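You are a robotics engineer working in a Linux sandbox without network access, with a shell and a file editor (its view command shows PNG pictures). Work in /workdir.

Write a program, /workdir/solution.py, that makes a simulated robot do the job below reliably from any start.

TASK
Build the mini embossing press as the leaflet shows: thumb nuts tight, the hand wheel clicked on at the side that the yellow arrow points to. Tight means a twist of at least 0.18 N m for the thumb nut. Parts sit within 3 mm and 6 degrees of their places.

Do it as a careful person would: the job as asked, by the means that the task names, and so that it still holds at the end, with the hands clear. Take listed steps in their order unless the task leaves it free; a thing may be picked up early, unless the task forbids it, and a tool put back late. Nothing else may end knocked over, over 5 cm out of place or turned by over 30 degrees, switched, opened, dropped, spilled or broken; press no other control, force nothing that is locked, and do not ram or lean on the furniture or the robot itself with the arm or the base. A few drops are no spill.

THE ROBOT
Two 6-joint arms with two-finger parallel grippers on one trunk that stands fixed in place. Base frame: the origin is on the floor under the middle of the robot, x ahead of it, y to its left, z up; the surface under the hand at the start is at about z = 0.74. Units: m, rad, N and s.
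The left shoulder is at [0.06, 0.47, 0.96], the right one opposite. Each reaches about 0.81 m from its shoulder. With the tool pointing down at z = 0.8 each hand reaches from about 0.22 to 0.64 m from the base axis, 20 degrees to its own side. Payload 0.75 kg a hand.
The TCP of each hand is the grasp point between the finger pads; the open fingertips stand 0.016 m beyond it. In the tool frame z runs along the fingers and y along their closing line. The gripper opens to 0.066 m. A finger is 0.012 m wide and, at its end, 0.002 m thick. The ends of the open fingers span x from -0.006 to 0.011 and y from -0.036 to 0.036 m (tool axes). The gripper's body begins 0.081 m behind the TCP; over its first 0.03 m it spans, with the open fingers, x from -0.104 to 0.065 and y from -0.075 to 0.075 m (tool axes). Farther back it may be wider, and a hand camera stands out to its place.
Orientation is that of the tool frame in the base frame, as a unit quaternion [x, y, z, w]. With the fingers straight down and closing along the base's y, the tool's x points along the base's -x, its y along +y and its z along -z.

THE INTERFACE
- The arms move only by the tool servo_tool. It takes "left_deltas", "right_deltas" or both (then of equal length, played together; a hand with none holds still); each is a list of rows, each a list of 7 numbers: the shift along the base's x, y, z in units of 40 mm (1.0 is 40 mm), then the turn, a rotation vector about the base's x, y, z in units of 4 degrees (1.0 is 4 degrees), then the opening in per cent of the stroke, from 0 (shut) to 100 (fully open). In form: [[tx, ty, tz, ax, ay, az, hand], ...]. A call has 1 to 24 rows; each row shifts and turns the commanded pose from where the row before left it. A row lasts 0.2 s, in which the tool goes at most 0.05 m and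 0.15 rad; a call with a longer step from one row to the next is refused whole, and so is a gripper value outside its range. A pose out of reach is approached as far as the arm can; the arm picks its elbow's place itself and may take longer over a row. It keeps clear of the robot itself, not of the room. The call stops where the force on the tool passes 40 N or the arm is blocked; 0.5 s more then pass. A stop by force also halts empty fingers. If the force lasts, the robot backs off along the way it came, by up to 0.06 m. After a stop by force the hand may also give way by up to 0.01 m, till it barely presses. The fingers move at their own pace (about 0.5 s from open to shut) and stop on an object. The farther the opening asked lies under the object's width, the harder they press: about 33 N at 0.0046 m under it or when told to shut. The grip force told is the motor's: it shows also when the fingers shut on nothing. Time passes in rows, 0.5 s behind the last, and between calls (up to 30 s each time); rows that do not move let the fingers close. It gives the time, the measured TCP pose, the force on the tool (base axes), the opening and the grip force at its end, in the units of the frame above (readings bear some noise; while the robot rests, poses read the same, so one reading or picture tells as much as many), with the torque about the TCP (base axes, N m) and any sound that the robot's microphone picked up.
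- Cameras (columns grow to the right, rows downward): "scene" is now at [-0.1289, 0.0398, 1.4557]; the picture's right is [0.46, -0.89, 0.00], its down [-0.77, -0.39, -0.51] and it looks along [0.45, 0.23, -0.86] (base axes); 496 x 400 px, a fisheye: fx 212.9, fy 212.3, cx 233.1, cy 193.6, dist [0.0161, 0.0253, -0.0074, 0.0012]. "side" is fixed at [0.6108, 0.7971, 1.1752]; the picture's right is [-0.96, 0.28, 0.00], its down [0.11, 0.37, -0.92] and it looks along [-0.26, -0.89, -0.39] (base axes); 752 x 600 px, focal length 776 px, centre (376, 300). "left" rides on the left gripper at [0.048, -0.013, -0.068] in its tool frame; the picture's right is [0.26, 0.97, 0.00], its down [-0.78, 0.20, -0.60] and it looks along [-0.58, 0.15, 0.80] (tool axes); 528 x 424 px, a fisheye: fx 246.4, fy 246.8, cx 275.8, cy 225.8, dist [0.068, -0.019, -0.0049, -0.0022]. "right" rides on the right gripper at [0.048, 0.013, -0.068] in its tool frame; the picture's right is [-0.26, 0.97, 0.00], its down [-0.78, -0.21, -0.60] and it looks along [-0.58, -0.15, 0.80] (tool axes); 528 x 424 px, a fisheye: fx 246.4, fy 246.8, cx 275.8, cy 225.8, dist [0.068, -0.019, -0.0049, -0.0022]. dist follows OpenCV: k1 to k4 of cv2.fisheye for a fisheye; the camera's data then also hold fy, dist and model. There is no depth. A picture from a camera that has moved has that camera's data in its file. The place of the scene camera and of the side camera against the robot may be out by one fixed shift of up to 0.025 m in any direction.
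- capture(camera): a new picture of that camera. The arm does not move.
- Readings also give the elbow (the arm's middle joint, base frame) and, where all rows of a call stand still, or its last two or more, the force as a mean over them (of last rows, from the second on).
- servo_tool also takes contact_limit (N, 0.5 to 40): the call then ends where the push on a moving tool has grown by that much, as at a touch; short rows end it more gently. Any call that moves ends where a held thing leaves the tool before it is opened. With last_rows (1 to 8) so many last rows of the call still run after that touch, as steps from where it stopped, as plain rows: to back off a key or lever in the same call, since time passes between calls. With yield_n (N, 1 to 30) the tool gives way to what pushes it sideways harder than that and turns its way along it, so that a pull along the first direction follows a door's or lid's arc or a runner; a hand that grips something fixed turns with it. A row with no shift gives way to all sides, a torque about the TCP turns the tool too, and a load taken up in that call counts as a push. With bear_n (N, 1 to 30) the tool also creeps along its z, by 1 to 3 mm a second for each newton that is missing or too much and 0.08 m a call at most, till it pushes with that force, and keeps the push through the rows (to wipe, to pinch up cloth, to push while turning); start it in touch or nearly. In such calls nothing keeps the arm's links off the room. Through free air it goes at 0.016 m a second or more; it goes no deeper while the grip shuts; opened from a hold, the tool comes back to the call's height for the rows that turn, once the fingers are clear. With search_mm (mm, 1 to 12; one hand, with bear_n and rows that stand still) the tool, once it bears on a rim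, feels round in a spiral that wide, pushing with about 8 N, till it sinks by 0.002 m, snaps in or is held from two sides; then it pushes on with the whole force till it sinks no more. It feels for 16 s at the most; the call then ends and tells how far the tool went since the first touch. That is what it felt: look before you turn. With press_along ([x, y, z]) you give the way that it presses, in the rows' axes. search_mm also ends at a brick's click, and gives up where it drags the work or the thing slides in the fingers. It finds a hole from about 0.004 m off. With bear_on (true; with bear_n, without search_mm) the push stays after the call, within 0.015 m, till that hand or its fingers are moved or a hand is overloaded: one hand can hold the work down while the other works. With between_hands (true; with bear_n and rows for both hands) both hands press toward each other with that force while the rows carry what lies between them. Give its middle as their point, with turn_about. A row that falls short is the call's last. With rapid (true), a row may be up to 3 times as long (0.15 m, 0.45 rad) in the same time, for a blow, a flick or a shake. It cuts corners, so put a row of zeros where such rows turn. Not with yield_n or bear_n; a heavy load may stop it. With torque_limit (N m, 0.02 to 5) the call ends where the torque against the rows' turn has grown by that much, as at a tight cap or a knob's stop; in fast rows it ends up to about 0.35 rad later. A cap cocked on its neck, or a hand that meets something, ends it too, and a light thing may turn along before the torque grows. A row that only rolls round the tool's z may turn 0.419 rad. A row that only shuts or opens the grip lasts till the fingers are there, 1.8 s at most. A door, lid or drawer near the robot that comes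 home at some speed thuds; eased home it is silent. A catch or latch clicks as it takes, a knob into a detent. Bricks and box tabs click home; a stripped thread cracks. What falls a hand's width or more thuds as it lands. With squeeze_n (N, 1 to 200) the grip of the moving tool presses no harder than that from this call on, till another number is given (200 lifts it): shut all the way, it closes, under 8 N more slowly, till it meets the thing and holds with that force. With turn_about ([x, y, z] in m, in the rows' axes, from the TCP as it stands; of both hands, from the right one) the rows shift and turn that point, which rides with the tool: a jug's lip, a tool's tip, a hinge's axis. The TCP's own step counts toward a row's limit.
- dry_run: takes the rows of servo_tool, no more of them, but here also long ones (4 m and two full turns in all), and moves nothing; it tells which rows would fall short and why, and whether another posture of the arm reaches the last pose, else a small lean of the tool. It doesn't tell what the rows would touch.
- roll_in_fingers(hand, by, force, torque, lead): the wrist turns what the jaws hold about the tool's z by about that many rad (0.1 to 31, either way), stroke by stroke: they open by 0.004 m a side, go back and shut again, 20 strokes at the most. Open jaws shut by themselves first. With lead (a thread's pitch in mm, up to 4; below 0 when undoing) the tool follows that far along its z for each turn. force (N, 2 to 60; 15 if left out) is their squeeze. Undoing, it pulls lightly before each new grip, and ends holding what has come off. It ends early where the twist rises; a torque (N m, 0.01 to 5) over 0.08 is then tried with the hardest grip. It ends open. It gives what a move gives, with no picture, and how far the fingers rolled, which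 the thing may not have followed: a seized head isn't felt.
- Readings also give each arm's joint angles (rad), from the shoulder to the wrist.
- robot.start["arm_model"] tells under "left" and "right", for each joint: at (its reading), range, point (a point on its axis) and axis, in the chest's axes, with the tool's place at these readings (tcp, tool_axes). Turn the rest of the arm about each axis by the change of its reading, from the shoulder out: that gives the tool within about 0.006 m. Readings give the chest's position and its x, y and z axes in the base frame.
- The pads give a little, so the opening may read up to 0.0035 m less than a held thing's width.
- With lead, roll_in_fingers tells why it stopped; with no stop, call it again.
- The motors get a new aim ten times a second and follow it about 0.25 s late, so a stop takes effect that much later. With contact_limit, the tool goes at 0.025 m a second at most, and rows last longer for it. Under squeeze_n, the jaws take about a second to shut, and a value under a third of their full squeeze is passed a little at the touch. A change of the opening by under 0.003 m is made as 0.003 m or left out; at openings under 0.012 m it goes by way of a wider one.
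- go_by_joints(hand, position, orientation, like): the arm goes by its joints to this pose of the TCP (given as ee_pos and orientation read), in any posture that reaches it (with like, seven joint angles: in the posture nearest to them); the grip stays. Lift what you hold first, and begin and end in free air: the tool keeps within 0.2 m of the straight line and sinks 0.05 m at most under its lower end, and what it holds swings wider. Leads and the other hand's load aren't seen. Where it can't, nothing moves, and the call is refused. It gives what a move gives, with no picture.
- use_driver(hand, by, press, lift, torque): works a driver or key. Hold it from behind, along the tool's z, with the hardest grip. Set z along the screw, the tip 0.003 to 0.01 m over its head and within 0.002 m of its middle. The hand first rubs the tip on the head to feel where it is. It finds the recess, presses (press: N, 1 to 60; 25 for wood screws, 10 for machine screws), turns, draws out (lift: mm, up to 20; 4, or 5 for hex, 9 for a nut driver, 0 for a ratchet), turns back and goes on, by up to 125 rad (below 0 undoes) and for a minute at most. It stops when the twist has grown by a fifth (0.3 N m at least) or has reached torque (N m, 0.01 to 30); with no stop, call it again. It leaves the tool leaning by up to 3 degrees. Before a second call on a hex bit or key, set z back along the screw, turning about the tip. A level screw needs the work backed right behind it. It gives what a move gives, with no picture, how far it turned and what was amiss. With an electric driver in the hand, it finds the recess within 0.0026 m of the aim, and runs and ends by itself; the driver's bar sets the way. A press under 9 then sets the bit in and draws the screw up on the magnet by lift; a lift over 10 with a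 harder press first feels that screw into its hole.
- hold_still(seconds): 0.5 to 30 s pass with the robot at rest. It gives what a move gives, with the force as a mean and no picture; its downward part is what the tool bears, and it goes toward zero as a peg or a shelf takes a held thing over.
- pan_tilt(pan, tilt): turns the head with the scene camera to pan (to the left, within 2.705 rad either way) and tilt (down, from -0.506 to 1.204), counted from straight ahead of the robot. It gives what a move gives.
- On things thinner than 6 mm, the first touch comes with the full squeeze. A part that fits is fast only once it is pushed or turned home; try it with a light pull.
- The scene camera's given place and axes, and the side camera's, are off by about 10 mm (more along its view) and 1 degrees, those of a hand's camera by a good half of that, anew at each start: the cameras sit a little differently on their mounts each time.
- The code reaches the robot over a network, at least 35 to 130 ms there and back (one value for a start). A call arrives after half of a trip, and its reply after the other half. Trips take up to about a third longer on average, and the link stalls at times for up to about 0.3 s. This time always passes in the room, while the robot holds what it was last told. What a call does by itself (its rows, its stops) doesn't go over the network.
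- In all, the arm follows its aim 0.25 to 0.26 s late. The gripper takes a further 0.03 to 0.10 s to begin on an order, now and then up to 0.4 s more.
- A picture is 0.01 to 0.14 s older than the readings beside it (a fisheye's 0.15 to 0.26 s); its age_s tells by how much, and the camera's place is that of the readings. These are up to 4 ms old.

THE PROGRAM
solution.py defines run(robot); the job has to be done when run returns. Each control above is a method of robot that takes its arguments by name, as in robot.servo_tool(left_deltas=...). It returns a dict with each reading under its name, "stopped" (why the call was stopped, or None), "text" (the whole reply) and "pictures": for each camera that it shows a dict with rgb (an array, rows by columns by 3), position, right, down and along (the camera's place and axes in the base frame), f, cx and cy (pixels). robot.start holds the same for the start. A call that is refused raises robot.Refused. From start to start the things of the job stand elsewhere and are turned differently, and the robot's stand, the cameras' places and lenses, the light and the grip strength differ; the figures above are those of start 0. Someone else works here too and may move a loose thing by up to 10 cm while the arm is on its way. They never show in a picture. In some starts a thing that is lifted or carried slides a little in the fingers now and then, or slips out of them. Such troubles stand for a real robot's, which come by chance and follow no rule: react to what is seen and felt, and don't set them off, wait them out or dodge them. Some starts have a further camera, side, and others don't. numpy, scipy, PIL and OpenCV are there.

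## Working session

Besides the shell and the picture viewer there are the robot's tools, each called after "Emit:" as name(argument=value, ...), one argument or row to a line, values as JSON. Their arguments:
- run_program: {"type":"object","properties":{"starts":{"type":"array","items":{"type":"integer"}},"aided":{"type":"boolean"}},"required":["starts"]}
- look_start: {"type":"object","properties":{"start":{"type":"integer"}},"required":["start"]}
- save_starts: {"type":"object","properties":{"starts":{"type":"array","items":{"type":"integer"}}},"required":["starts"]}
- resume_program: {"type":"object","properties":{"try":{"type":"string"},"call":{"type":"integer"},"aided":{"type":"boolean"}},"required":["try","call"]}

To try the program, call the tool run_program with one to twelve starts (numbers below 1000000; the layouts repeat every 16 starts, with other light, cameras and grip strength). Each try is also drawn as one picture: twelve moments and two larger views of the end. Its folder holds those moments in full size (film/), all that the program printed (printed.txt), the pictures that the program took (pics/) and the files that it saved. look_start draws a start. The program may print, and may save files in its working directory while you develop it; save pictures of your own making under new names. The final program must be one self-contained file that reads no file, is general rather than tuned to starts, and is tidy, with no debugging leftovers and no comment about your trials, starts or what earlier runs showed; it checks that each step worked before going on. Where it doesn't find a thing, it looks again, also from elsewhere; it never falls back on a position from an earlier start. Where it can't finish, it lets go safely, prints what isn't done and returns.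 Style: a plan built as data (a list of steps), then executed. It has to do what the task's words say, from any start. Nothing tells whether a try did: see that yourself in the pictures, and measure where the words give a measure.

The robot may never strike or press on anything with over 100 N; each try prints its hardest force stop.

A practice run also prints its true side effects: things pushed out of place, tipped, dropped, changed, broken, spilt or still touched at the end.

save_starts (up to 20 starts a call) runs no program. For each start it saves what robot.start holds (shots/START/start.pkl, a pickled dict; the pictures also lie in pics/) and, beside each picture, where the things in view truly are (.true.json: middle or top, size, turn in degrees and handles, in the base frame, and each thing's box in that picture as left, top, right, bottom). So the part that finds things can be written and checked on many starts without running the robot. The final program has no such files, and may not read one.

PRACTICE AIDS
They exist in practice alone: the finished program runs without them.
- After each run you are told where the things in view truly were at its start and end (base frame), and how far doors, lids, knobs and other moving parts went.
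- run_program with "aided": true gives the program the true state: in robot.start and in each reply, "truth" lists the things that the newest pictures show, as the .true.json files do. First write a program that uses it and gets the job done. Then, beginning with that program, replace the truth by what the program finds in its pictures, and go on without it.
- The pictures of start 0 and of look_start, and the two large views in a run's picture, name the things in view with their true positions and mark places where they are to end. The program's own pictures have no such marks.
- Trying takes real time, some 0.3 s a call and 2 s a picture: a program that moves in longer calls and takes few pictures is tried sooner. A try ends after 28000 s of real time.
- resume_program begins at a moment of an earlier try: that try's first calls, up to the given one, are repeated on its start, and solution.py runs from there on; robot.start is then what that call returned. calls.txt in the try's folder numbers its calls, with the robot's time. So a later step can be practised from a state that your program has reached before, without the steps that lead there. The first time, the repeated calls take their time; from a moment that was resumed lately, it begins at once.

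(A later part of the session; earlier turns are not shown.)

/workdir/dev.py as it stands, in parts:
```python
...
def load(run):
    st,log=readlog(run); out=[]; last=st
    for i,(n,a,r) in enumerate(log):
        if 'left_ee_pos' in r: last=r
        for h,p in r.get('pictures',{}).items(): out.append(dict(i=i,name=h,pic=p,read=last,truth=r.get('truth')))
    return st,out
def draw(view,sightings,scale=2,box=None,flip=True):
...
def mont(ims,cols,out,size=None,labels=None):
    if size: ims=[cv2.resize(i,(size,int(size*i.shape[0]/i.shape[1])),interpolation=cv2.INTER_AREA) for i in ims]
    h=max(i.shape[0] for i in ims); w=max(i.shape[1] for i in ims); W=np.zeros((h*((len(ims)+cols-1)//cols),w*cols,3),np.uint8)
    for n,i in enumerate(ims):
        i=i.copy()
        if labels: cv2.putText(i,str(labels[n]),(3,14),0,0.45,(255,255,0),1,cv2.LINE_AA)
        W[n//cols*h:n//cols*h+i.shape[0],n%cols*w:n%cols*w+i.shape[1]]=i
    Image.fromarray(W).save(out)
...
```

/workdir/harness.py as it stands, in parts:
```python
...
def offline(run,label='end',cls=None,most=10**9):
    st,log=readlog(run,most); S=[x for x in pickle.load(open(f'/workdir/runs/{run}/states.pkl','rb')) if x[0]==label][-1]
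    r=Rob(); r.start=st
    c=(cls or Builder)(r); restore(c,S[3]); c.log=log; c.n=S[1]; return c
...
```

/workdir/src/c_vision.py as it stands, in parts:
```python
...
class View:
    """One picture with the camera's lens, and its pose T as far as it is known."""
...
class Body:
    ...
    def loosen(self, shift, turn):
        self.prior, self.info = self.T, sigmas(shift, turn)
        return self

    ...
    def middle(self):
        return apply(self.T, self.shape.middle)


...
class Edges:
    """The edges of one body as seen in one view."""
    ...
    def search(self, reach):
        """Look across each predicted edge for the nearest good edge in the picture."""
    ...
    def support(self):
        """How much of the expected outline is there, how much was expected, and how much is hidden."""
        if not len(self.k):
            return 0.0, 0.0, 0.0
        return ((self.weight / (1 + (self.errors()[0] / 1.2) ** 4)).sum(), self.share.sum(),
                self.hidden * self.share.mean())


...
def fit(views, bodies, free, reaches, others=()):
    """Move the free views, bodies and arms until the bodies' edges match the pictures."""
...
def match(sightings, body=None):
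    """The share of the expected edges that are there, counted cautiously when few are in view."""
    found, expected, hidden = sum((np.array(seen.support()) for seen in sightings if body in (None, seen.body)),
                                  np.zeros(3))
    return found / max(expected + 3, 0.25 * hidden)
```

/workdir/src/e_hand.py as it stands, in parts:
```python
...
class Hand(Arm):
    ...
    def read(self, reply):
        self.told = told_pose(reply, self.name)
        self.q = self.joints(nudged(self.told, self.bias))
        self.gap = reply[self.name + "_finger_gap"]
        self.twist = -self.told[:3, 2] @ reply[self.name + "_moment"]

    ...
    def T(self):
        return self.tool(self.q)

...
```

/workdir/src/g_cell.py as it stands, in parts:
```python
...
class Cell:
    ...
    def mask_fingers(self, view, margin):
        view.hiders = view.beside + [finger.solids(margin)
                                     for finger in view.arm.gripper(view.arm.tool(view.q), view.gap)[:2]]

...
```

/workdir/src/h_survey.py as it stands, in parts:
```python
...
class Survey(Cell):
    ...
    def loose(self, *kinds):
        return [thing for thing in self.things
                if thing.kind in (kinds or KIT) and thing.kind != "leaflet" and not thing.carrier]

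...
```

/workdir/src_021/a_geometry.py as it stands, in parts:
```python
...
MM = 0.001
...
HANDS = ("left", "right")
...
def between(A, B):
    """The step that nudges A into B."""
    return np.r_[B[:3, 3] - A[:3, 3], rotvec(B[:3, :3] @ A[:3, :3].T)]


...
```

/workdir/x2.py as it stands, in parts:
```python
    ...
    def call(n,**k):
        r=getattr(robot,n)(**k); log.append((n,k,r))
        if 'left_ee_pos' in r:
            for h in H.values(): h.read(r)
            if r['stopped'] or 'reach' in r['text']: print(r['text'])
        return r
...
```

Emit:
run_program(
  starts=[48,49,50,51,53,54,57,58,59,60,62,63],
)

```text
start 48: the program ran to its end; ended at 1485 s after 672 calls; force stops 0; side effects: none; picture: runs/023_start48/film.png
truly, at the start (base frame, m): side frame middle [0.535, 0.155, 0.788], turned -90.0 degrees; bearing block middle [0.461, 0.317, 0.761], turned 95.0 degrees; feed bed middle [0.622, 0.308, 0.764], turned 84.0 degrees; side frame middle [0.535, 0.213, 0.788], turned -90.0 degrees; bearing block middle [0.6, 0.108, 0.761], turned -11.0 degrees; feed bed middle [0.581, -0.26, 0.766], turned -155.0 degrees; rubber roller middle [0.349, 0.225, 0.765], turned 4.0 degrees; steel roller middle [0.349, -0.166, 0.765], turned 4.0 degrees; top bridge middle [0.551, -0.118, 0.774], turned -155.0 degrees; thumb nut middle [0.292, 0.07, 0.756], turned -156.0 degrees; thumb nut middle [0.306, -0.012, 0.756], turned -18.0 degrees; thumb nut middle [0.435, -0.095, 0.756], turned -90.0 degrees; thumb nut middle [0.443, -0.148, 0.756], turned -143.0 degrees; hand wheel middle [0.425, -0.239, 0.775], turned 15.0 degrees; grey project board middle [0.45, 0.03, 0.753], turned -90.0 degrees; press base middle [0.485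, 0.03, 0.805], turned -90.0 degrees
truly, at the end (base frame, m): side frame middle [0.386, 0.053, 0.804], turned -90.0 degrees; bearing block middle [0.461, 0.317, 0.761], turned 95.0 degrees; feed bed middle [0.622, 0.308, 0.764], turned 84.0 degrees; side frame middle [0.386, -0.043, 0.804], turned -90.0 degrees; bearing block middle [0.6, 0.108, 0.761], turned -11.0 degrees; feed bed middle [0.435, 0.004, 0.782], turned -90.0 degrees; rubber roller middle [0.386, 0.006, 0.785], turned 0.0 degrees; steel roller middle [0.349, -0.166, 0.765], turned 4.0 degrees; top bridge middle [0.551, -0.118, 0.774], turned -155.0 degrees; thumb nut middle [0.424, 0.225, 0.756], turned -116.0 degrees; thumb nut middle [0.312, -0.277, 0.756], turned 81.0 degrees; thumb nut middle [0.435, -0.095, 0.756], turned -90.0 degrees; thumb nut middle [0.443, -0.148, 0.756], turned -143.0 degrees; hand wheel middle [0.425, -0.239, 0.776], turned -16.0 degrees; press leaflet middle [0.78, -0.044, 0.873], turned -76.0 degrees; grey project board middle [0.45, 0.03, 0.753], turned -90.0 degrees
6 Trouble('no way to bring the bed to its place')

start 49: the program ran to its end; ended at 1242 s after 654 calls; force stops 0; side effects: none; picture: runs/023_start49/film.png
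truly, at the start (base frame, m): side frame middle [0.535, 0.205, 0.788], turned -90.0 degrees; bearing block middle [0.294, 0.089, 0.761], turned 90.0 degrees; feed bed middle [0.51, 0.399, 0.766], turned -25.0 degrees; side frame middle [0.535, 0.263, 0.788], turned -90.0 degrees; bearing block middle [0.559, 0.319, 0.761], turned -81.0 degrees; feed bed middle [0.514, -0.199, 0.766], turned 25.0 degrees; rubber roller middle [0.349, 0.275, 0.765], turned 4.0 degrees; steel roller middle [0.349, -0.116, 0.765], turned 4.0 degrees; top bridge middle [0.535, -0.08, 0.774], turned -90.0 degrees; thumb nut middle [0.393, 0.214, 0.756], turned 82.0 degrees; thumb nut middle [0.34, 0.045, 0.756], turned -90.0 degrees; thumb nut middle [0.447, -0.054, 0.756], turned 149.0 degrees; thumb nut middle [0.436, -0.138, 0.756], turned 165.0 degrees; hand wheel middle [0.425, -0.189, 0.775], turned 14.0 degrees; grey project board middle [0.45, 0.08, 0.753], turned -90.0 degrees; press base middle [0.485, 0.08, 0.805], turned -90.0 degrees
truly, at the end (base frame, m): side frame middle [0.421, 0.154, 0.804], turned -95.0 degrees; bearing block middle [0.412, 0.057, 0.803], turned 85.0 degrees; feed bed middle [0.465, 0.101, 0.782], turned 85.0 degrees; side frame middle [0.412, 0.057, 0.804], turned -95.0 degrees; bearing block middle [0.421, 0.154, 0.803], turned -95.0 degrees; feed bed middle [0.368, 0.11, 0.782], turned 84.0 degrees; rubber roller middle [0.416, 0.106, 0.785], turned -5.0 degrees; steel roller middle [0.415, 0.096, 0.822], turned 148.0 degrees; top bridge middle [0.535, -0.08, 0.774], turned -90.0 degrees; thumb nut middle [0.393, 0.214, 0.756], turned 82.0 degrees; thumb nut middle [0.44, 0.26, 0.756], turned -49.0 degrees; thumb nut middle [0.447, -0.054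, 0.756], turned 149.0 degrees; thumb nut middle [0.436, -0.138, 0.756], turned 165.0 degrees; hand wheel middle [0.425, -0.189, 0.776], turned -1.0 degrees; grey project board middle [0.45, 0.08, 0.753], turned -90.0 degrees; press base middle [0.417, 0.105, 0.805], turned -95.0 degrees
10 Trouble('the bridge is not where it should be')

start 50: the program ran to its end; ended at 2126 s after 974 calls; force stops 0; side effects: none; picture: runs/023_start50/film.png
truly, at the start (base frame, m): side frame middle [0.585, 0.055, 0.788], turned -90.0 degrees; bearing block middle [0.472, 0.208, 0.761], turned 120.0 degrees; feed bed middle [0.606, 0.208, 0.766], turned -113.0 degrees; side frame middle [0.585, 0.113, 0.788], turned -90.0 degrees; bearing block middle [0.375, -0.035, 0.761], turned -78.0 degrees; feed bed middle [0.552, -0.38, 0.766], turned 6.0 degrees; rubber roller middle [0.399, 0.125, 0.765], turned 4.0 degrees; steel roller middle [0.399, -0.265, 0.765], turned 4.0 degrees; top bridge middle [0.611, -0.284, 0.771], turned -1.0 degrees; thumb nut middle [0.42, 0.04, 0.756], turned 0.0 degrees; thumb nut middle [0.39, -0.105, 0.756], turned -90.0 degrees; thumb nut middle [0.506, -0.243, 0.756], turned -23.0 degrees; thumb nut middle [0.454, -0.263, 0.756], turned -170.0 degrees; hand wheel middle [0.475, -0.339, 0.775], turned 15.0 degrees; grey project board middle [0.5, -0.07, 0.753], turned -90.0 degrees; press base middle [0.535, -0.07, 0.805], turned -90.0 degrees
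truly, at the end (base frame, m): side frame middle [0.426, -0.06, 0.804], turned -86.0 degrees; bearing block middle [0.425, -0.06, 0.803], turned 94.0 degrees; feed bed middle [0.38, -0.112, 0.782], turned -86.0 degrees; side frame middle [0.432, -0.157, 0.804], turned 94.0 degrees; bearing block middle [0.431, -0.157, 0.803], turned -86.0 degrees; feed bed middle [0.477, -0.106, 0.782], turned 94.0 degrees; rubber roller middle [0.428, -0.11, 0.785], turned 4.0 degrees; steel roller middle [0.43, -0.118, 0.822], turned -179.0 degrees; top bridge middle [0.429, -0.109, 0.851], turned -87.0 degrees; thumb nut middle [0.453, -0.059, 0.86], turned -3.0 degrees; thumb nut middle [0.399, -0.062, 0.86], turned 92.0 degrees; thumb nut middle [0.459, -0.155, 0.86], turned 161.0 degrees; thumb nut middle [0.405, -0.158, 0.86], turned -88.0 degrees; hand wheel middle [0.434, -0.185, 0.822], turned -177.0 degrees; press base middle [0.429, -0.109, 0.805], turned -86.0 degrees; grey project board middle [0.5, -0.069, 0.753], turned -90.0 degrees
all done

start 51: the program ran to its end; ended at 2446 s after 1151 calls; force stops 0; side effects: none; picture: runs/023_start51/film.png
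truly, at the start (base frame, m): side frame middle [0.535, 0.055, 0.788], turned -90.0 degrees; bearing block middle [0.632, -0.043, 0.75], turned 67.0 degrees; feed bed middle [0.456, 0.249, 0.766], turned -84.0 degrees; side frame middle [0.535, 0.113, 0.788], turned -90.0 degrees; bearing block middle [0.593, 0.283, 0.75], turned -20.0 degrees; feed bed middle [0.589, -0.451, 0.757], turned -51.0 degrees; rubber roller middle [0.349, 0.125, 0.765], turned 4.0 degrees; steel roller middle [0.349, -0.266, 0.765], turned 4.0 degrees; top bridge middle [0.535, -0.23, 0.774], turned -90.0 degrees; thumb nut middle [0.307, -0.006, 0.756], turned 42.0 degrees; thumb nut middle [0.298, -0.086, 0.756], turned -45.0 degrees; thumb nut middle [0.465, -0.203, 0.756], turned 59.0 degrees; thumb nut middle [0.403, -0.238, 0.756], turned 115.0 degrees; hand wheel middle [0.425, -0.339, 0.775], turned 14.0 degrees; grey project board middle [0.45, -0.07, 0.753], turned -90.0 degrees; press base middle [0.485, -0.07, 0.805], turned -90.0 degrees
truly, at the end (base frame, m): side frame middle [0.39, -0.041, 0.804], turned -93.0 degrees; bearing block middle [0.389, -0.041, 0.803], turned -93.0 degrees; feed bed middle [0.338, -0.087, 0.782], turned -93.0 degrees; side frame middle [0.384, -0.138, 0.804], turned -93.0 degrees; bearing block middle [0.384, -0.138, 0.803], turned 87.0 degrees; feed bed middle [0.436, -0.093, 0.782], turned 87.0 degrees; rubber roller middle [0.387, -0.089, 0.785], turned -3.0 degrees; steel roller middle [0.386, -0.099, 0.822], turned 30.0 degrees; top bridge middle [0.387, -0.089, 0.851], turned -93.0 degrees; thumb nut middle [0.417, -0.043, 0.86], turned 68.0 degrees; thumb nut middle [0.363, -0.04, 0.86], turned 179.0 degrees; thumb nut middle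 [0.358, -0.136, 0.86], turned -85.0 degrees; thumb nut middle [0.412, -0.139, 0.86], turned -135.0 degrees; hand wheel middle [0.382, -0.166, 0.822], turned 176.0 degrees; press base middle [0.387, -0.09, 0.805], turned -93.0 degrees; grey project board middle [0.449, -0.07, 0.753], turned -90.0 degrees
all done

start 53: the program ran to its end; ended at 1400 s after 682 calls; force stops 0; side effects: none; picture: runs/023_start53/film.png
truly, at the start (base frame, m): side frame middle [0.585, 0.205, 0.788], turned -90.0 degrees; bearing block middle [0.513, 0.437, 0.752], turned 97.0 degrees; feed bed middle [0.604, 0.321, 0.766], turned 96.0 degrees; side frame middle [0.585, 0.263, 0.788], turned -90.0 degrees; bearing block middle [0.456, 0.341, 0.761], turned 75.0 degrees; feed bed middle [0.622, -0.22, 0.766], turned 25.0 degrees; rubber roller middle [0.399, 0.275, 0.765], turned 4.0 degrees; steel roller middle [0.399, -0.116, 0.765], turned 4.0 degrees; top bridge middle [0.585, -0.08, 0.774], turned -90.0 degrees; thumb nut middle [0.36, 0.134, 0.756], turned -157.0 degrees; thumb nut middle [0.366, 0.019, 0.756], turned 169.0 degrees; thumb nut middle [0.493, -0.029, 0.756], turned -104.0 degrees; thumb nut middle [0.479, -0.137, 0.756], turned 2.0 degrees; hand wheel middle [0.475, -0.189, 0.775], turned 15.0 degrees; grey project board middle [0.5, 0.08, 0.753], turned -90.0 degrees; press base middle [0.535, 0.08, 0.805], turned -90.0 degrees
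truly, at the end (base frame, m): side frame middle [0.435, 0.162, 0.804], turned -93.0 degrees; bearing block middle [0.434, 0.162, 0.803], turned 87.0 degrees; feed bed middle [0.481, 0.111, 0.782], turned -93.0 degrees; side frame middle [0.43, 0.064, 0.804], turned -93.0 degrees; bearing block middle [0.43, 0.064, 0.803], turned -93.0 degrees; feed bed middle [0.384, 0.115, 0.782], turned 87.0 degrees; rubber roller middle [0.432, 0.113, 0.785], turned -3.0 degrees; steel roller middle [0.432, 0.104, 0.822], turned -3.0 degrees; top bridge middle [0.586, -0.079, 0.774], turned -104.0 degrees; thumb nut middle [0.476, 0.237, 0.756], turned -18.0 degrees; thumb nut middle [0.362, 0.372, 0.756], turned 9.0 degrees; thumb nut middle [0.493, -0.029, 0.756], turned -104.0 degrees; thumb nut middle [0.479, -0.137, 0.756], turned 2.0 degrees; hand wheel middle [0.475, -0.189, 0.776], turned -179.0 degrees; grey project board middle [0.5, 0.08, 0.753], turned -90.0 degrees; press base middle [0.432, 0.113, 0.805], turned -93.0 degrees
10 Trouble('the bridge is not where it should be')

start 54: the program ran to its end; ended at 1220 s after 547 calls; force stops 0; side effects: none; picture: runs/023_start54/film.png
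truly, at the start (base frame, m): side frame middle [0.535, 0.155, 0.788], turned -90.0 degrees; bearing block middle [0.627, 0.043, 0.753], turned 98.0 degrees; feed bed middle [0.625, 0.263, 0.764], turned -89.0 degrees; side frame middle [0.535, 0.213, 0.788], turned -90.0 degrees; bearing block middle [0.468, 0.323, 0.761], turned -103.0 degrees; feed bed middle [0.547, -0.324, 0.763], turned -126.0 degrees; rubber roller middle [0.349, 0.225, 0.765], turned 4.0 degrees; steel roller middle [0.349, -0.166, 0.765], turned 4.0 degrees; top bridge middle [0.544, -0.201, 0.771], turned -178.0 degrees; thumb nut middle [0.297, 0.12, 0.756], turned 70.0 degrees; thumb nut middle [0.313, 0.01, 0.756], turned -32.0 degrees; thumb nut middle [0.459, -0.084, 0.756], turned -173.0 degrees; thumb nut middle [0.405, -0.134, 0.756], turned 139.0 degrees; hand wheel middle [0.425, -0.239, 0.775], turned 15.0 degrees; grey project board middle [0.45, 0.03, 0.753], turned -90.0 degrees; press base middle [0.485, 0.03, 0.805], turned -90.0 degrees
truly, at the end (base frame, m): side frame middle [0.383, 0.048, 0.804], turned -90.0 degrees; bearing block middle [0.43, 0.194, 0.762], turned -12.0 degrees; feed bed middle [0.335, -0.001, 0.782], turned -89.0 degrees; side frame middle [0.384, -0.049, 0.804], turned -90.0 degrees; bearing block middle [0.384, -0.049, 0.803], turned 91.0 degrees; feed bed middle [0.432, 0.001, 0.782], turned 90.0 degrees; rubber roller middle [0.383, -0.002, 0.785], turned 2.0 degrees; steel roller middle [0.349, -0.166, 0.765], turned 4.0 degrees; top bridge middle [0.544, -0.201, 0.771], turned -178.0 degrees; thumb nut middle [0.297, 0.12, 0.756], turned 70.0 degrees; thumb nut middle [0.459, -0.109, 0.756], turned -53.0 degrees; thumb nut middle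 [0.313, -0.276, 0.756], turned -32.0 degrees; thumb nut middle [0.405, -0.134, 0.756], turned 139.0 degrees; hand wheel middle [0.425, -0.239, 0.776], turned -152.0 degrees; grey project board middle [0.45, 0.03, 0.753], turned -90.0 degrees; press base middle [0.384, 0.0, 0.805], turned -90.0 degrees
8 Trouble('no way to bring the block to its place')

start 57: the program ran to its end; ended at 1583 s after 771 calls; force stops 0; side effects: none; picture: runs/023_start57/film.png
truly, at the start (base frame, m): side frame middle [0.535, 0.155, 0.788], turned -90.0 degrees; bearing block middle [0.323, -0.046, 0.761], turned -135.0 degrees; feed bed middle [0.432, 0.274, 0.766], turned 154.0 degrees; side frame middle [0.535, 0.213, 0.788], turned -90.0 degrees; bearing block middle [0.298, 0.108, 0.761], turned -29.0 degrees; feed bed middle [0.497, -0.337, 0.757], turned -12.0 degrees; rubber roller middle [0.349, 0.225, 0.765], turned 4.0 degrees; steel roller middle [0.349, -0.166, 0.765], turned 4.0 degrees; top bridge middle [0.545, -0.176, 0.773], turned 101.0 degrees; thumb nut middle [0.347, 0.139, 0.756], turned -63.0 degrees; thumb nut middle [0.321, 0.01, 0.756], turned 2.0 degrees; thumb nut middle [0.435, -0.095, 0.756], turned -90.0 degrees; thumb nut middle [0.401, -0.169, 0.756], turned -135.0 degrees; hand wheel middle [0.425, -0.239, 0.775], turned 14.0 degrees; press base middle [0.485, 0.03, 0.805], turned -90.0 degrees; grey project board middle [0.45, 0.03, 0.753], turned -90.0 degrees
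truly, at the end (base frame, m): side frame middle [0.402, 0.055, 0.804], turned -91.0 degrees; bearing block middle [0.401, -0.042, 0.803], turned 89.0 degrees; feed bed middle [0.451, 0.006, 0.782], turned -90.0 degrees; side frame middle [0.401, -0.042, 0.804], turned -91.0 degrees; bearing block middle [0.402, 0.055, 0.805], turned -91.0 degrees; feed bed middle [0.353, 0.007, 0.782], turned -90.0 degrees; rubber roller middle [0.401, 0.007, 0.785], turned -1.0 degrees; steel roller middle [0.401, -0.003, 0.823], turned 4.0 degrees; top bridge middle [0.545, -0.176, 0.773], turned 101.0 degrees; thumb nut middle [0.347, 0.139, 0.756], turned -63.0 degrees; thumb nut middle [0.415, 0.154, 0.756], turned 42.0 degrees; thumb nut middle [0.435, -0.095, 0.756], turned -90.0 degrees; thumb nut middle [0.455, -0.18, 0.756], turned -138.0 degrees; hand wheel middle [0.425, -0.239, 0.776], turned -20.0 degrees; grey project board middle [0.45, 0.03, 0.753], turned -90.0 degrees; press base middle [0.402, 0.006, 0.805], turned -91.0 degrees
10 Trouble('no way to bring the bridge to its place')

start 58: the program ran to its end; ended at 2278 s after 1008 calls; force stops 0; side effects: none; picture: runs/023_start58/film.png
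truly, at the start (base frame, m): side frame middle [0.485, 0.155, 0.788], turned -90.0 degrees; bearing block middle [0.373, 0.271, 0.761], turned 150.0 degrees; feed bed middle [0.567, 0.332, 0.765], turned 130.0 degrees; side frame middle [0.485, 0.213, 0.788], turned -90.0 degrees; bearing block middle [0.556, 0.18, 0.761], turned -151.0 degrees; feed bed middle [0.468, -0.307, 0.765], turned -116.0 degrees; rubber roller middle [0.299, 0.225, 0.765], turned 4.0 degrees; steel roller middle [0.299, -0.166, 0.765], turned 4.0 degrees; top bridge middle [0.529, -0.109, 0.772], turned -160.0 degrees; thumb nut middle [0.272, 0.012, 0.756], turned 41.0 degrees; thumb nut middle [0.264, -0.054, 0.756], turned 9.0 degrees; thumb nut middle [0.373, -0.071, 0.756], turned -147.0 degrees; thumb nut middle [0.347, -0.155, 0.756], turned -113.0 degrees; hand wheel middle [0.375, -0.239, 0.775], turned 14.0 degrees; press base middle [0.435, 0.03, 0.805], turned -90.0 degrees; grey project board middle [0.4, 0.03, 0.753], turned -90.0 degrees
truly, at the end (base frame, m): side frame middle [0.397, -0.029, 0.804], turned -88.0 degrees; bearing block middle [0.397, -0.029, 0.803], turned 92.0 degrees; feed bed middle [0.346, 0.018, 0.782], turned 92.0 degrees; side frame middle [0.393, 0.068, 0.804], turned -88.0 degrees; bearing block middle [0.393, 0.069, 0.803], turned -88.0 degrees; feed bed middle [0.444, 0.022, 0.782], turned 92.0 degrees; rubber roller middle [0.395, 0.019, 0.785], turned 2.0 degrees; steel roller middle [0.396, 0.011, 0.822], turned 2.0 degrees; top bridge middle [0.396, 0.02, 0.851], turned -88.0 degrees; thumb nut middle [0.424, -0.027, 0.86], turned 82.0 degrees; thumb nut middle [0.37, -0.029, 0.86], turned 57.0 degrees; thumb nut middle [0.367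, 0.067, 0.86], turned -53.0 degrees; thumb nut middle [0.421, 0.069, 0.86], turned 24.0 degrees; hand wheel middle [0.399, -0.057, 0.822], turned -178.0 degrees; press base middle [0.396, 0.02, 0.805], turned -88.0 degrees; grey project board middle [0.4, 0.03, 0.753], turned -90.0 degrees
all done

start 59: the program ran to its end; ended at 1943 s after 878 calls; force stops 0; side effects: none; picture: runs/023_start59/film.png
truly, at the start (base frame, m): side frame middle [0.485, 0.005, 0.788], turned -90.0 degrees; bearing block middle [0.342, 0.09, 0.761], turned 109.0 degrees; feed bed middle [0.417, 0.202, 0.766], turned 26.0 degrees; side frame middle [0.485, 0.063, 0.788], turned -90.0 degrees; bearing block middle [0.491, 0.206, 0.761], turned -161.0 degrees; feed bed middle [0.536, -0.412, 0.766], turned -49.0 degrees; rubber roller middle [0.299, 0.075, 0.765], turned 4.0 degrees; steel roller middle [0.299, -0.315, 0.765], turned 4.0 degrees; top bridge middle [0.485, -0.28, 0.774], turned -90.0 degrees; thumb nut middle [0.296, -0.064, 0.756], turned 51.0 degrees; thumb nut middle [0.279, -0.206, 0.756], turned -75.0 degrees; thumb nut middle [0.36, -0.282, 0.756], turned -166.0 degrees; thumb nut middle [0.418, -0.326, 0.756], turned 79.0 degrees; hand wheel middle [0.375, -0.389, 0.775], turned 14.0 degrees; press base middle [0.435, -0.12, 0.805], turned -90.0 degrees; grey project board middle [0.4, -0.12, 0.753], turned -90.0 degrees
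truly, at the end (base frame, m): side frame middle [0.419, -0.174, 0.804], turned -91.0 degrees; bearing block middle [0.42, -0.174, 0.805], turned 89.0 degrees; feed bed middle [0.372, -0.125, 0.782], turned -91.0 degrees; side frame middle [0.421, -0.077, 0.804], turned -91.0 degrees; bearing block middle [0.421, -0.076, 0.803], turned -91.0 degrees; feed bed middle [0.469, -0.126, 0.782], turned 89.0 degrees; rubber roller middle [0.421, -0.127, 0.785], turned 61.0 degrees; steel roller middle [0.42, -0.134, 0.823], turned -77.0 degrees; top bridge middle [0.42, -0.126, 0.851], turned 89.0 degrees; thumb nut middle [0.448, -0.078, 0.861], turned -43.0 degrees; thumb nut middle [0.447, -0.174, 0.861], turned -77.0 degrees; thumb nut middle [0.393, -0.173, 0.861], turned 79.0 degrees; thumb nut middle [0.394, -0.077, 0.861], turned -175.0 degrees; hand wheel middle [0.419, -0.202, 0.824], turned 180.0 degrees; press base middle [0.42, -0.125, 0.805], turned -91.0 degrees; grey project board middle [0.4, -0.119, 0.753], turned -90.0 degrees
all done

start 60: the program ran to its end; ended at 677 s after 300 calls; force stops 0; side effects: none; picture: runs/023_start60/film.png
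truly, at the start (base frame, m): side frame middle [0.535, 0.155, 0.788], turned -90.0 degrees; bearing block middle [0.389, 0.324, 0.761], turned 110.0 degrees; feed bed middle [0.458, 0.338, 0.766], turned -19.0 degrees; side frame middle [0.535, 0.213, 0.788], turned -90.0 degrees; bearing block middle [0.296, 0.247, 0.761], turned -46.0 degrees; feed bed middle [0.403, -0.359, 0.757], turned 51.0 degrees; rubber roller middle [0.349, 0.225, 0.765], turned 4.0 degrees; steel roller middle [0.349, -0.166, 0.765], turned 4.0 degrees; top bridge middle [0.535, -0.13, 0.774], turned -90.0 degrees; thumb nut middle [0.334, 0.1, 0.756], turned 83.0 degrees; thumb nut middle [0.355, -0.071, 0.756], turned -104.0 degrees; thumb nut middle [0.435, -0.095, 0.756], turned -90.0 degrees; thumb nut middle [0.465, -0.159, 0.756], turned 120.0 degrees; hand wheel middle [0.425, -0.239, 0.775], turned 14.0 degrees; grey project board middle [0.45, 0.03, 0.753], turned -90.0 degrees; press base middle [0.485, 0.03, 0.805], turned -90.0 degrees
truly, at the end (base frame, m): side frame middle [0.445, 0.076, 0.774], turned -119.0 degrees; bearing block middle [0.389, 0.324, 0.761], turned 110.0 degrees; feed bed middle [0.458, 0.338, 0.766], turned -19.0 degrees; side frame middle [0.374, -0.035, 0.804], turned -90.0 degrees; bearing block middle [0.296, 0.247, 0.761], turned -46.0 degrees; feed bed middle [0.403, -0.359, 0.757], turned 51.0 degrees; rubber roller middle [0.349, 0.225, 0.765], turned 4.0 degrees; steel roller middle [0.348, -0.166, 0.765], turned 4.0 degrees; top bridge middle [0.535, -0.13, 0.774], turned -90.0 degrees; thumb nut middle [0.425, 0.234, 0.756], turned -136.0 degrees; thumb nut middle [0.416, -0.181, 0.756], turned -84.0 degrees; thumb nut middle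 [0.435, -0.095, 0.756], turned -90.0 degrees; thumb nut middle [0.465, -0.159, 0.756], turned 120.0 degrees; hand wheel middle [0.425, -0.239, 0.776], turned -177.0 degrees; grey project board middle [0.45, 0.03, 0.753], turned -90.0 degrees; press base middle [0.374, 0.012, 0.805], turned -90.0 degrees
3 Trouble('no way to bring the frame to its place')

start 62: the program ran to its end; ended at 1949 s after 901 calls; force stops 0; side effects: none; picture: runs/023_start62/film.png
truly, at the start (base frame, m): side frame middle [0.535, 0.205, 0.788], turned -90.0 degrees; bearing block middle [0.579, 0.299, 0.761], turned 92.0 degrees; feed bed middle [0.595, 0.396, 0.766], turned 34.0 degrees; side frame middle [0.535, 0.263, 0.788], turned -90.0 degrees; bearing block middle [0.603, 0.009, 0.761], turned 37.0 degrees; feed bed middle [0.444, -0.265, 0.764], turned -40.0 degrees; rubber roller middle [0.349, 0.275, 0.765], turned 4.0 degrees; steel roller middle [0.349, -0.116, 0.765], turned 4.0 degrees; top bridge middle [0.56, -0.09, 0.774], turned 152.0 degrees; thumb nut middle [0.33, 0.085, 0.756], turned -4.0 degrees; thumb nut middle [0.34, 0.045, 0.756], turned -90.0 degrees; thumb nut middle [0.435, -0.045, 0.756], turned -90.0 degrees; thumb nut middle [0.458, -0.13, 0.756], turned 77.0 degrees; hand wheel middle [0.425, -0.189, 0.775], turned 15.0 degrees; grey project board middle [0.45, 0.08, 0.753], turned -90.0 degrees; press base middle [0.485, 0.08, 0.805], turned -90.0 degrees
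truly, at the end (base frame, m): side frame middle [0.378, 0.14, 0.804], turned -91.0 degrees; bearing block middle [0.376, 0.042, 0.803], turned 89.0 degrees; feed bed middle [0.426, 0.091, 0.782], turned -91.0 degrees; side frame middle [0.377, 0.043, 0.804], turned -91.0 degrees; bearing block middle [0.378, 0.14, 0.803], turned 89.0 degrees; feed bed middle [0.328, 0.093, 0.782], turned 89.0 degrees; rubber roller middle [0.378, 0.09, 0.785], turned 179.0 degrees; steel roller middle [0.377, 0.082, 0.822], turned -1.0 degrees; top bridge middle [0.378, 0.092, 0.851], turned 89.0 degrees; thumb nut middle [0.403, 0.043, 0.86], turned 77.0 degrees; thumb nut middle [0.349, 0.044, 0.86], turned -79.0 degrees; thumb nut middle [0.406, 0.139, 0.86], turned 58.0 degrees; thumb nut middle [0.352, 0.14, 0.86], turned 118.0 degrees; hand wheel middle [0.376, 0.015, 0.822], turned 179.0 degrees; press base middle [0.377, 0.091, 0.805], turned -91.0 degrees; grey project board middle [0.449, 0.081, 0.753], turned -90.0 degrees
all done

start 63: the program ran to its end; ended at 1977 s after 912 calls; force stops 0; side effects: none; picture: runs/023_start63/film.png
truly, at the start (base frame, m): side frame middle [0.535, 0.005, 0.788], turned -90.0 degrees; bearing block middle [0.416, 0.175, 0.761], turned 20.0 degrees; feed bed middle [0.514, 0.125, 0.766], turned 29.0 degrees; side frame middle [0.535, 0.063, 0.788], turned -90.0 degrees; bearing block middle [0.41, -0.239, 0.761], turned 174.0 degrees; feed bed middle [0.483, -0.478, 0.763], turned -133.0 degrees; rubber roller middle [0.349, 0.075, 0.765], turned 4.0 degrees; steel roller middle [0.349, -0.315, 0.765], turned 4.0 degrees; top bridge middle [0.608, -0.281, 0.767], turned -116.0 degrees; thumb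 nut middle [0.319, -0.101, 0.756], turned -123.0 degrees; thumb nut middle [0.276, -0.153, 0.752], turned -89.0 degrees; thumb nut middle [0.451, -0.264, 0.756], turned 88.0 degrees; thumb nut middle [0.455, -0.329, 0.756], turned -49.0 degrees; hand wheel middle [0.425, -0.389, 0.775], turned 14.0 degrees; grey project board middle [0.45, -0.12, 0.753], turned -90.0 degrees; press base middle [0.485, -0.12, 0.805], turned -90.0 degrees
truly, at the end (base frame, m): side frame middle [0.439, -0.173, 0.804], turned -91.0 degrees; bearing block middle [0.439, -0.173, 0.803], turned 90.0 degrees; feed bed middle [0.389, -0.124, 0.782], turned 89.0 degrees; side frame middle [0.44, -0.076, 0.804], turned -90.0 degrees; bearing block middle [0.44, -0.075, 0.803], turned -91.0 degrees; feed bed middle [0.487, -0.125, 0.782], turned -90.0 degrees; rubber roller middle [0.439, -0.125, 0.785], turned -1.0 degrees; steel roller middle [0.439, -0.133, 0.822], turned 178.0 degrees; top bridge middle [0.439, -0.124, 0.851], turned -91.0 degrees; thumb nut middle [0.411, -0.172, 0.86], turned -92.0 degrees; thumb nut middle [0.466, -0.077, 0.86], turned -80.0 degrees; thumb nut middle [0.465, -0.173, 0.86], turned -26.0 degrees; thumb nut middle [0.412, -0.076, 0.86], turned 33.0 degrees; hand wheel middle [0.439, -0.201, 0.822], turned 179.0 degrees; press base middle [0.439, -0.124, 0.805], turned -90.0 degrees; grey project board middle [0.45, -0.12, 0.753], turned -90.0 degrees
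all done
```

```bash
cd /workdir; for s in 48 49 50 51 53 54 57 58 59 60 62 63; do echo "== $s $(grep 'MARK end' runs/023_start$s/notes.txt)"; grep -E "^TROUBLE" runs/023_start$s/notes.txt | cut -c9-75 | sed 's/  */ /g' | tr '\n' '|' | cut -c1-500; echo; done
```

```text
== 48 MARK end 672 1484.9 cpu 163 22:41 354
no way to bring the bed to its place 274 raise Trouble("no way|no way to bring the bed to its place 374 raise Trouble("no way|no way to bring the bed to its place 475 raise Trouble("no way|no way to bring the bed to its place 571 raise Trouble("no way|no way to bring the bed to its place 670 raise Trouble("no way|

== 49 MARK end 654 1241.9 cpu 111 22:39 264
stopped in row 6 (left hand): the arm was blocked; the commanded po|stopped in row 6 (left hand): the held thing left the tool; the com|the bridge is not where it should be 498 self.take(hops[0]) |the bridge is not where it should be 538 self.take(hops[0]) |the bridge is not where it should be 576 self.take(hops[0]) |the bridge is not where it should be 612 self.take(hops[0]) |the bridge is not where it should be 650 self.take(hops[0]) |

== 50 MARK end 974 2126.4 cpu 163 23:20 280
the nut is not where it should be 53 ay self.take(hops[0]) |

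== 51 MARK end 1151 2446.0 cpu 184 23:24 272
the nut is not where it should be 61 lear_way() File "solution.py|the nut is not where it should be 108 lear_way() File "solution.p|the nut is not where it should be 155 lear_way() File "solution.p|stopped in row 5 (left hand): the held thing left the tool; the com|the block is not where it should be on the press 562 ep.action)(hop|

== 53 MARK end 682 1400.3 cpu 116 22:42 280
the bed is not where it should be 285 self.take(hops[0]) ~|the bridge is not where it should be 507 self.take(hops[0]) |the bridge is not where it should be 551 self.take(hops[0]) |the bridge is not where it should be 591 self.take(hops[0]) |the bridge is not where it should be 638 self.take(hops[0]) |the bridge is not where it should be 680 self.take(hops[0]) |

== 54 MARK end 547 1219.7 cpu 228 22:39 263
the nut is not where it should be 73 ay self.take(hops[0]) |no way to bring the block to its place 421 raise Trouble("no w|no way to bring the block to its place 452 raise Trouble("no w|no way to bring the block to its place 483 raise Trouble("no w|no way to bring the block to its place 514 raise Trouble("no w|no way to bring the block to its place 545 raise Trouble("no w|

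== 57 MARK end 771 1583.1 cpu 170 22:47 355
no way to bring the bridge to its place 443 raise Trouble("no |no way to bring the bridge to its place 544 raise Trouble("no |no way to bring the bridge to its place 643 raise Trouble("no |no way to bring the bridge to its place 738 raise Trouble("no |no way to bring the bridge to its place 769 raise Trouble("no |

== 58 MARK end 1008 2278.3 cpu 178 23:15 366
the bed is not where it should be 228 self.take(hops[0]) ~|no way to bring the bed to its place 385 raise Trouble("no way|

== 59 MARK end 878 1943.1 cpu 101 23:09 309

== 60 MARK end 300 676.9 cpu 105 22:19 312
stopped in row 13 (left hand): the held thing left the tool; the co|no way to bring the frame to its place 199 raise Trouble("no w|no way to bring the frame to its place 232 raise Trouble("no w|no way to bring the frame to its place 265 raise Trouble("no w|no way to bring the frame to its place 298 raise Trouble("no w|

== 62 MARK end 901 1948.7 cpu 117 23:11 257
the nut is not where it should be 70 ay self.take(hops[0]) |

== 63 MARK end 912 1976.8 cpu 120 23:11 302
stopped in row 4 (right hand): the held thing left the tool; the co|
```

```bash
cd /workdir; for s in 49 53; do echo "== $s"; awk '/MARK 10 /,/MARK end/' runs/023_start$s/notes.txt | grep -vE "trim|^  File|^    |Traceback" | cut -c1-110 | sed 's/  */ /g' | head -22; done
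```

```text
== 49
MARK 10 490 930.0 cpu 89 22:30 264
STEP bridge (0, 0, 78) ['right54'] 2.06 930 490
 locate bridge 0.47 0.25 [0.22 0.6 0.39] [0.11 0.84 0.42] True
 locate bridge 0.45 0.39 [0. 0. 0.] [0. 0. 0.] True
TROUBLE the bridge is not where it should be 498 self.take(hops[0]) ~~~~~~~~~^^^^^^^^^ File "solutio
 lacking {}
 lacking {} 14
STEP bridge (0, 0, 78) ['right54'] 2.07 1010 532
 locate bridge 0.59 0.34 [0.21 0.93 0.28] [0.04 0.94 0.25] True
 locate bridge 0.45 0.43 [0. 0. 0.] [0. 0. 0.] True
TROUBLE the bridge is not where it should be 538 self.take(hops[0]) ~~~~~~~~~^^^^^^^^^ File "solutio
 lacking {}
 lacking {} 14
STEP bridge (0, 0, 78) ['right54'] 2.07 1084 572
 locate bridge 0.45 0.2 [0. 0. 0.] [0. 0. 0.] True
TROUBLE the bridge is not where it should be 576 self.take(hops[0]) ~~~~~~~~~^^^^^^^^^ File "solutio
 lacking {}
 lacking {} 14
STEP bridge (0, 0, 78) ['right54'] 2.07 1152 608
 locate bridge 0.45 0.22 [0. 0. 0.] [0. 0. 0.] True
TROUBLE the bridge is not where it should be 612 self.take(hops[0]) ~~~~~~~~~^^^^^^^^^ File "solutio
 lacking {}
== 53
MARK 10 496 999.0 cpu 93 22:31 280
STEP bridge (0, 0, 78) ['right48'] 2.77 999 496
 locate bridge 0.46 0.24 [0.92 0.08 0.54] [-0.69 -0.18 -0.2 ] True
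 locate bridge 0.67 0.67 [-0.01 0.05 -0.11] [-0.11 -0.3 0.07] True
 gap 13.3 13.2
 locate bridge 0.45 0.16 [0. 0. 0.] [0. 0. 0.] True
TROUBLE the bridge is not where it should be 507 self.take(hops[0]) ~~~~~~~~~^^^^^^^^^ File "soluti
 lacking {}
 lacking {} 14
STEP bridge (0, 0, 78) ['right54'] 2.18 1097 544
 locate bridge 0.55 0.35 [ 0.27 -0. 0.22] [0.03 0.45 0.08] True
 locate bridge 0.45 0.39 [0. 0. 0.] [0. 0. 0.] True
TROUBLE the bridge is not where it should be 551 self.take(hops[0]) ~~~~~~~~~^^^^^^^^^ File "solutio
 lacking {}
 lacking {} 14
STEP bridge (0, 0, 78) ['right54'] 2.18 1187 586
 locate bridge 0.45 0.24 [0. 0. 0.] [0. 0. 0.] True
TROUBLE the bridge is not where it should be 591 self.take(hops[0]) ~~~~~~~~~^^^^^^^^^ File "solutio
 lacking {}
 lacking {} 14
STEP bridge (0, 0, 78) ['right54'] 2.18 1274 624
 locate bridge 0.45 0.29 [-0.06 -0.06 0.49] [-0.12 0.53 0.01] True
```

```bash
cd /workdir; cat > t60.py <<'E'
# t60.py run label kind call... : edges of the believed part in these pictures
from dev import *
run,label,kind=sys.argv[1:4]
c=offline(run,int(label)); ims=[]; labs=[]
for i in map(int,sys.argv[4:]):
    while c.log[i][0]!='capture': i+=1
    h=c.hands[HANDS.index(c.log[i][1]['camera'])]; j=i
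    while c.log[j][0]=='capture': j-=1
    for g in c.hands: g.read(c.log[j][2])
    v=View(c.log[i][2]['pictures'][h.name],h); v.gap=h.gap; v.beside=[]; c.mask_fingers(v,MM)
    b=min(c.loose(kind),key=lambda b:np.linalg.norm(b.middle()-h.T[:3,3])); T=b.T
    S=[Edges(v,b,c.things)]; S[0].search(4); q0=match(S); ims.append(draw(v,S,2)); labs.append(f'{i} before {q0:.2f} '+str(np.round(S[0].support())))
    b.loosen([4*MM,4*MM,2*MM],np.array([.7,.7,4])*MM/b.shape.reach); S=fit([v],[b],[b],(14,9,5,3,2),c.things); ims.append(draw(v,S,2)); labs.append(f'after {match(S):.2f} '+str(between(T,b.T)*np.r_[1e3,1e3,1e3,57,57,57])); b.T=T
mont(ims,2,'v/a.png',780,labs)
E
export OMP_NUM_THREADS=1; python t60.py 023_start49 10 bridge 492 497
```

```text
(no output)
```

View /workdir/v/a.png

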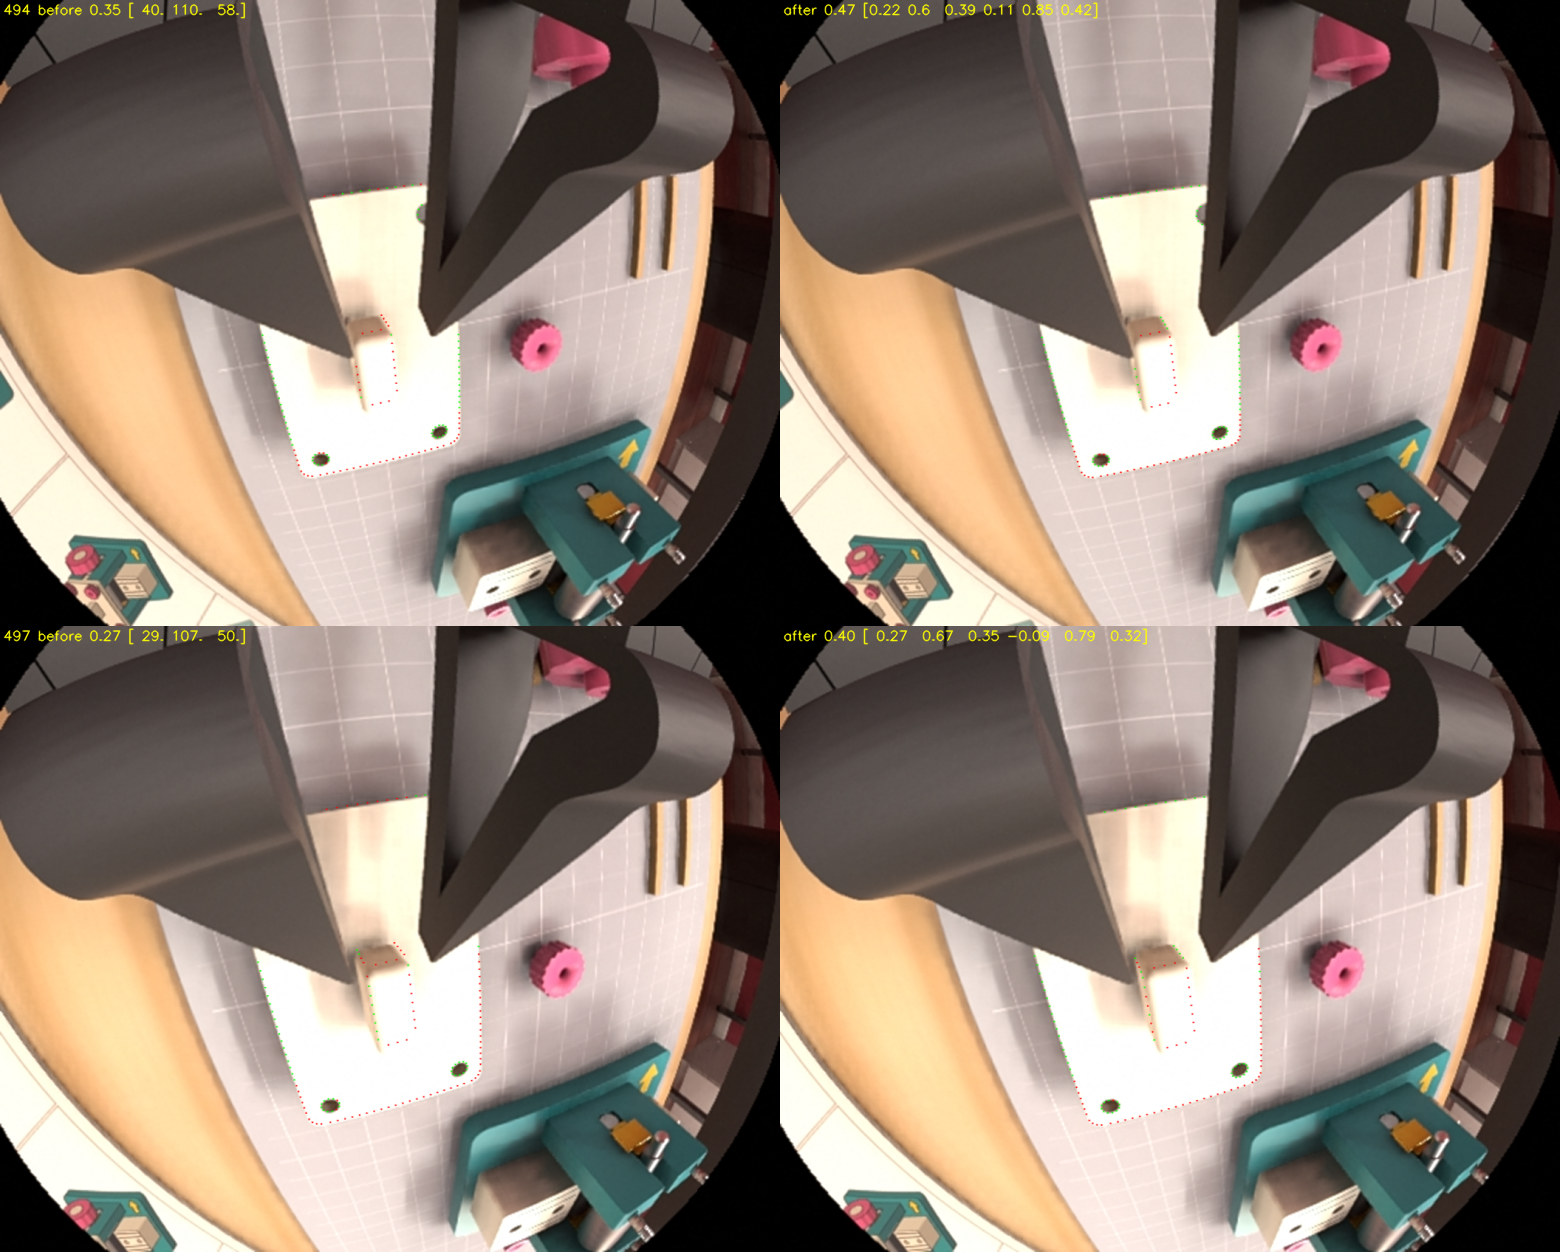

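```bash
cd /workdir; for p in "48 6" "58 6" "57 10"; do set -- $p; echo "== $1"; awk "/MARK $2 /,/MARK (end|$(($2+1)) )/" runs/023_start$1/notes.txt | grep -E "^STEP|^TROUBLE|gap" | cut -c1-90 | sed 's/  */ /g' | head -14 | tr '\n' '|'; echo; done; echo "== 54"; grep -E "^STEP (block|bed)|DRAW" runs/023_start54/notes.txt | cut -c1-90 | head -14| tr '\n' '|'; echo; echo "== 60"; awk "/MARK 3 /,/MARK end/" runs/023_start60/notes.txt | grep -vE "trim|^  File|^    [a-z~]|Traceback" | cut -c1-100 | sed 's/  */ /g' | head -24 | tr '\n' '|'
```

```text
== 48
STEP bed (-49, 0, 0) [] 9.0 587 274|TROUBLE no way to bring the bed to its place 274 raise Trouble("no way to bring the "|STEP bed (-49, 0, 0) [] 9.0 806 374|TROUBLE no way to bring the bed to its place 374 raise Trouble("no way to bring the "|STEP bed (-49, 0, 0) [] 9.0 1044 475|TROUBLE no way to bring the bed to its place 475 raise Trouble("no way to bring the "|STEP bed (-49, 0, 0) [] 9.0 1262 571|TROUBLE no way to bring the bed to its place 571 raise Trouble("no way to bring the "|STEP bed (-49, 0, 0) [] 9.0 1482 670|TROUBLE no way to bring the bed to its place 670 raise Trouble("no way to bring the "|
== 58
STEP bed (-49, 0, 0) [] 9.0 879 385|TROUBLE no way to bring the bed to its place 385 raise Trouble("no way to bring the "|STEP bed (-49, 0, 0) ['left6'] 0.26 958 422| gap 50.4 52.0|
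== 57
STEP bridge (0, 0, 78) [] 9.0 906 443|TROUBLE no way to bring the bridge to its place 443 raise Trouble("no way to bring th|STEP bridge (0, 0, 78) [] 9.0 1118 544|TROUBLE no way to bring the bridge to its place 544 raise Trouble("no way to bring th|STEP bridge (0, 0, 78) [] 9.0 1325 643|TROUBLE no way to bring the bridge to its place 643 raise Trouble("no way to bring th|STEP bridge (0, 0, 78) [] 9.0 1526 738|TROUBLE no way to bring the bridge to its place 738 raise Trouble("no way to bring th|STEP bridge (0, 0, 78) [] 9.0 1578 769|TROUBLE no way to bring the bridge to its place 769 raise Trouble("no way to bring th|
== 54
DRAW [-0.1  -0.03  0.  ] ['nut', 'nut'] 113 48|DRAW [-0.1  -0.03  0.  ] ['nut'] 179 69|DRAW [-0.1  -0.03  0.  ] ['nut'] 253 105|DRAW [-0.1  -0.03  0.  ] [] 290 123|STEP bed (49, 0, 0) ['right12'] 2.12 544 259|STEP bed (-49, 0, 0) ['left18'] 0.37 609 291|STEP block (0, -48, 38.2) ['left24'] 1.18 669 324|STEP block (0, 48, 38.2) ['left42'] 3.94 768 374|STEP block (0, 48, 38.2) [] 9.0 871 421|STEP block (0, 48, 38.2) [] 9.0 956 452|STEP block (0, 48, 38.2) [] 9.0 1035 483|STEP block (0, 48, 38.2) [] 9.0 1116 514|STEP block (0, 48, 38.2) [] 9.0 1193 545|
== 60
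MARK 3 152 348.2 cpu 52 22:11 254|STEP frame (0, 48, 0) ['left12'] 0.18 348 152| locate frame 0.9 0.9 [-0.42 -0.31 -1.24] [-0.02 0.19 -0.05] False| locate frame 0.91 0.91 [-0.27 0.14 0.3 ] [ 0.06 0. -0.02] False| gap 17.5 18.2| locate frame 0.81 0.81 [ 0.45 -0.66 1.26] [-0.31 -0.18 -0.12] False| SOUND 164 thud| STOPPED 164 stopped in row 13 (left hand): the held thing left the tool; the commanded pose is no|TROUBLE stopped in row 13 (left hand): the held thing left the tool; the commanded pose is now the m| lacking {'frame': 1}| lacking {} 14|STEP frame (0, 48, 0) [] 9.0 443 199|TROUBLE no way to bring the frame to its place 199 raise Trouble("no way to bring the " + step.| lacking {}| lacking {} 14|STEP frame (0, 48, 0) [] 9.0 518 232|TROUBLE no way to bring the frame to its place 232 raise Trouble("no way to bring the " + step.| lacking {}| lacking {} 14|STEP frame (0, 48, 0) [] 9.0 590 265|TROUBLE no way to bring the frame to its place 265 raise Trouble("no way to bring the " + step.| lacking {}| lacking {} 14|STEP frame (0, 48, 0) [] 9.0 663 298|
```

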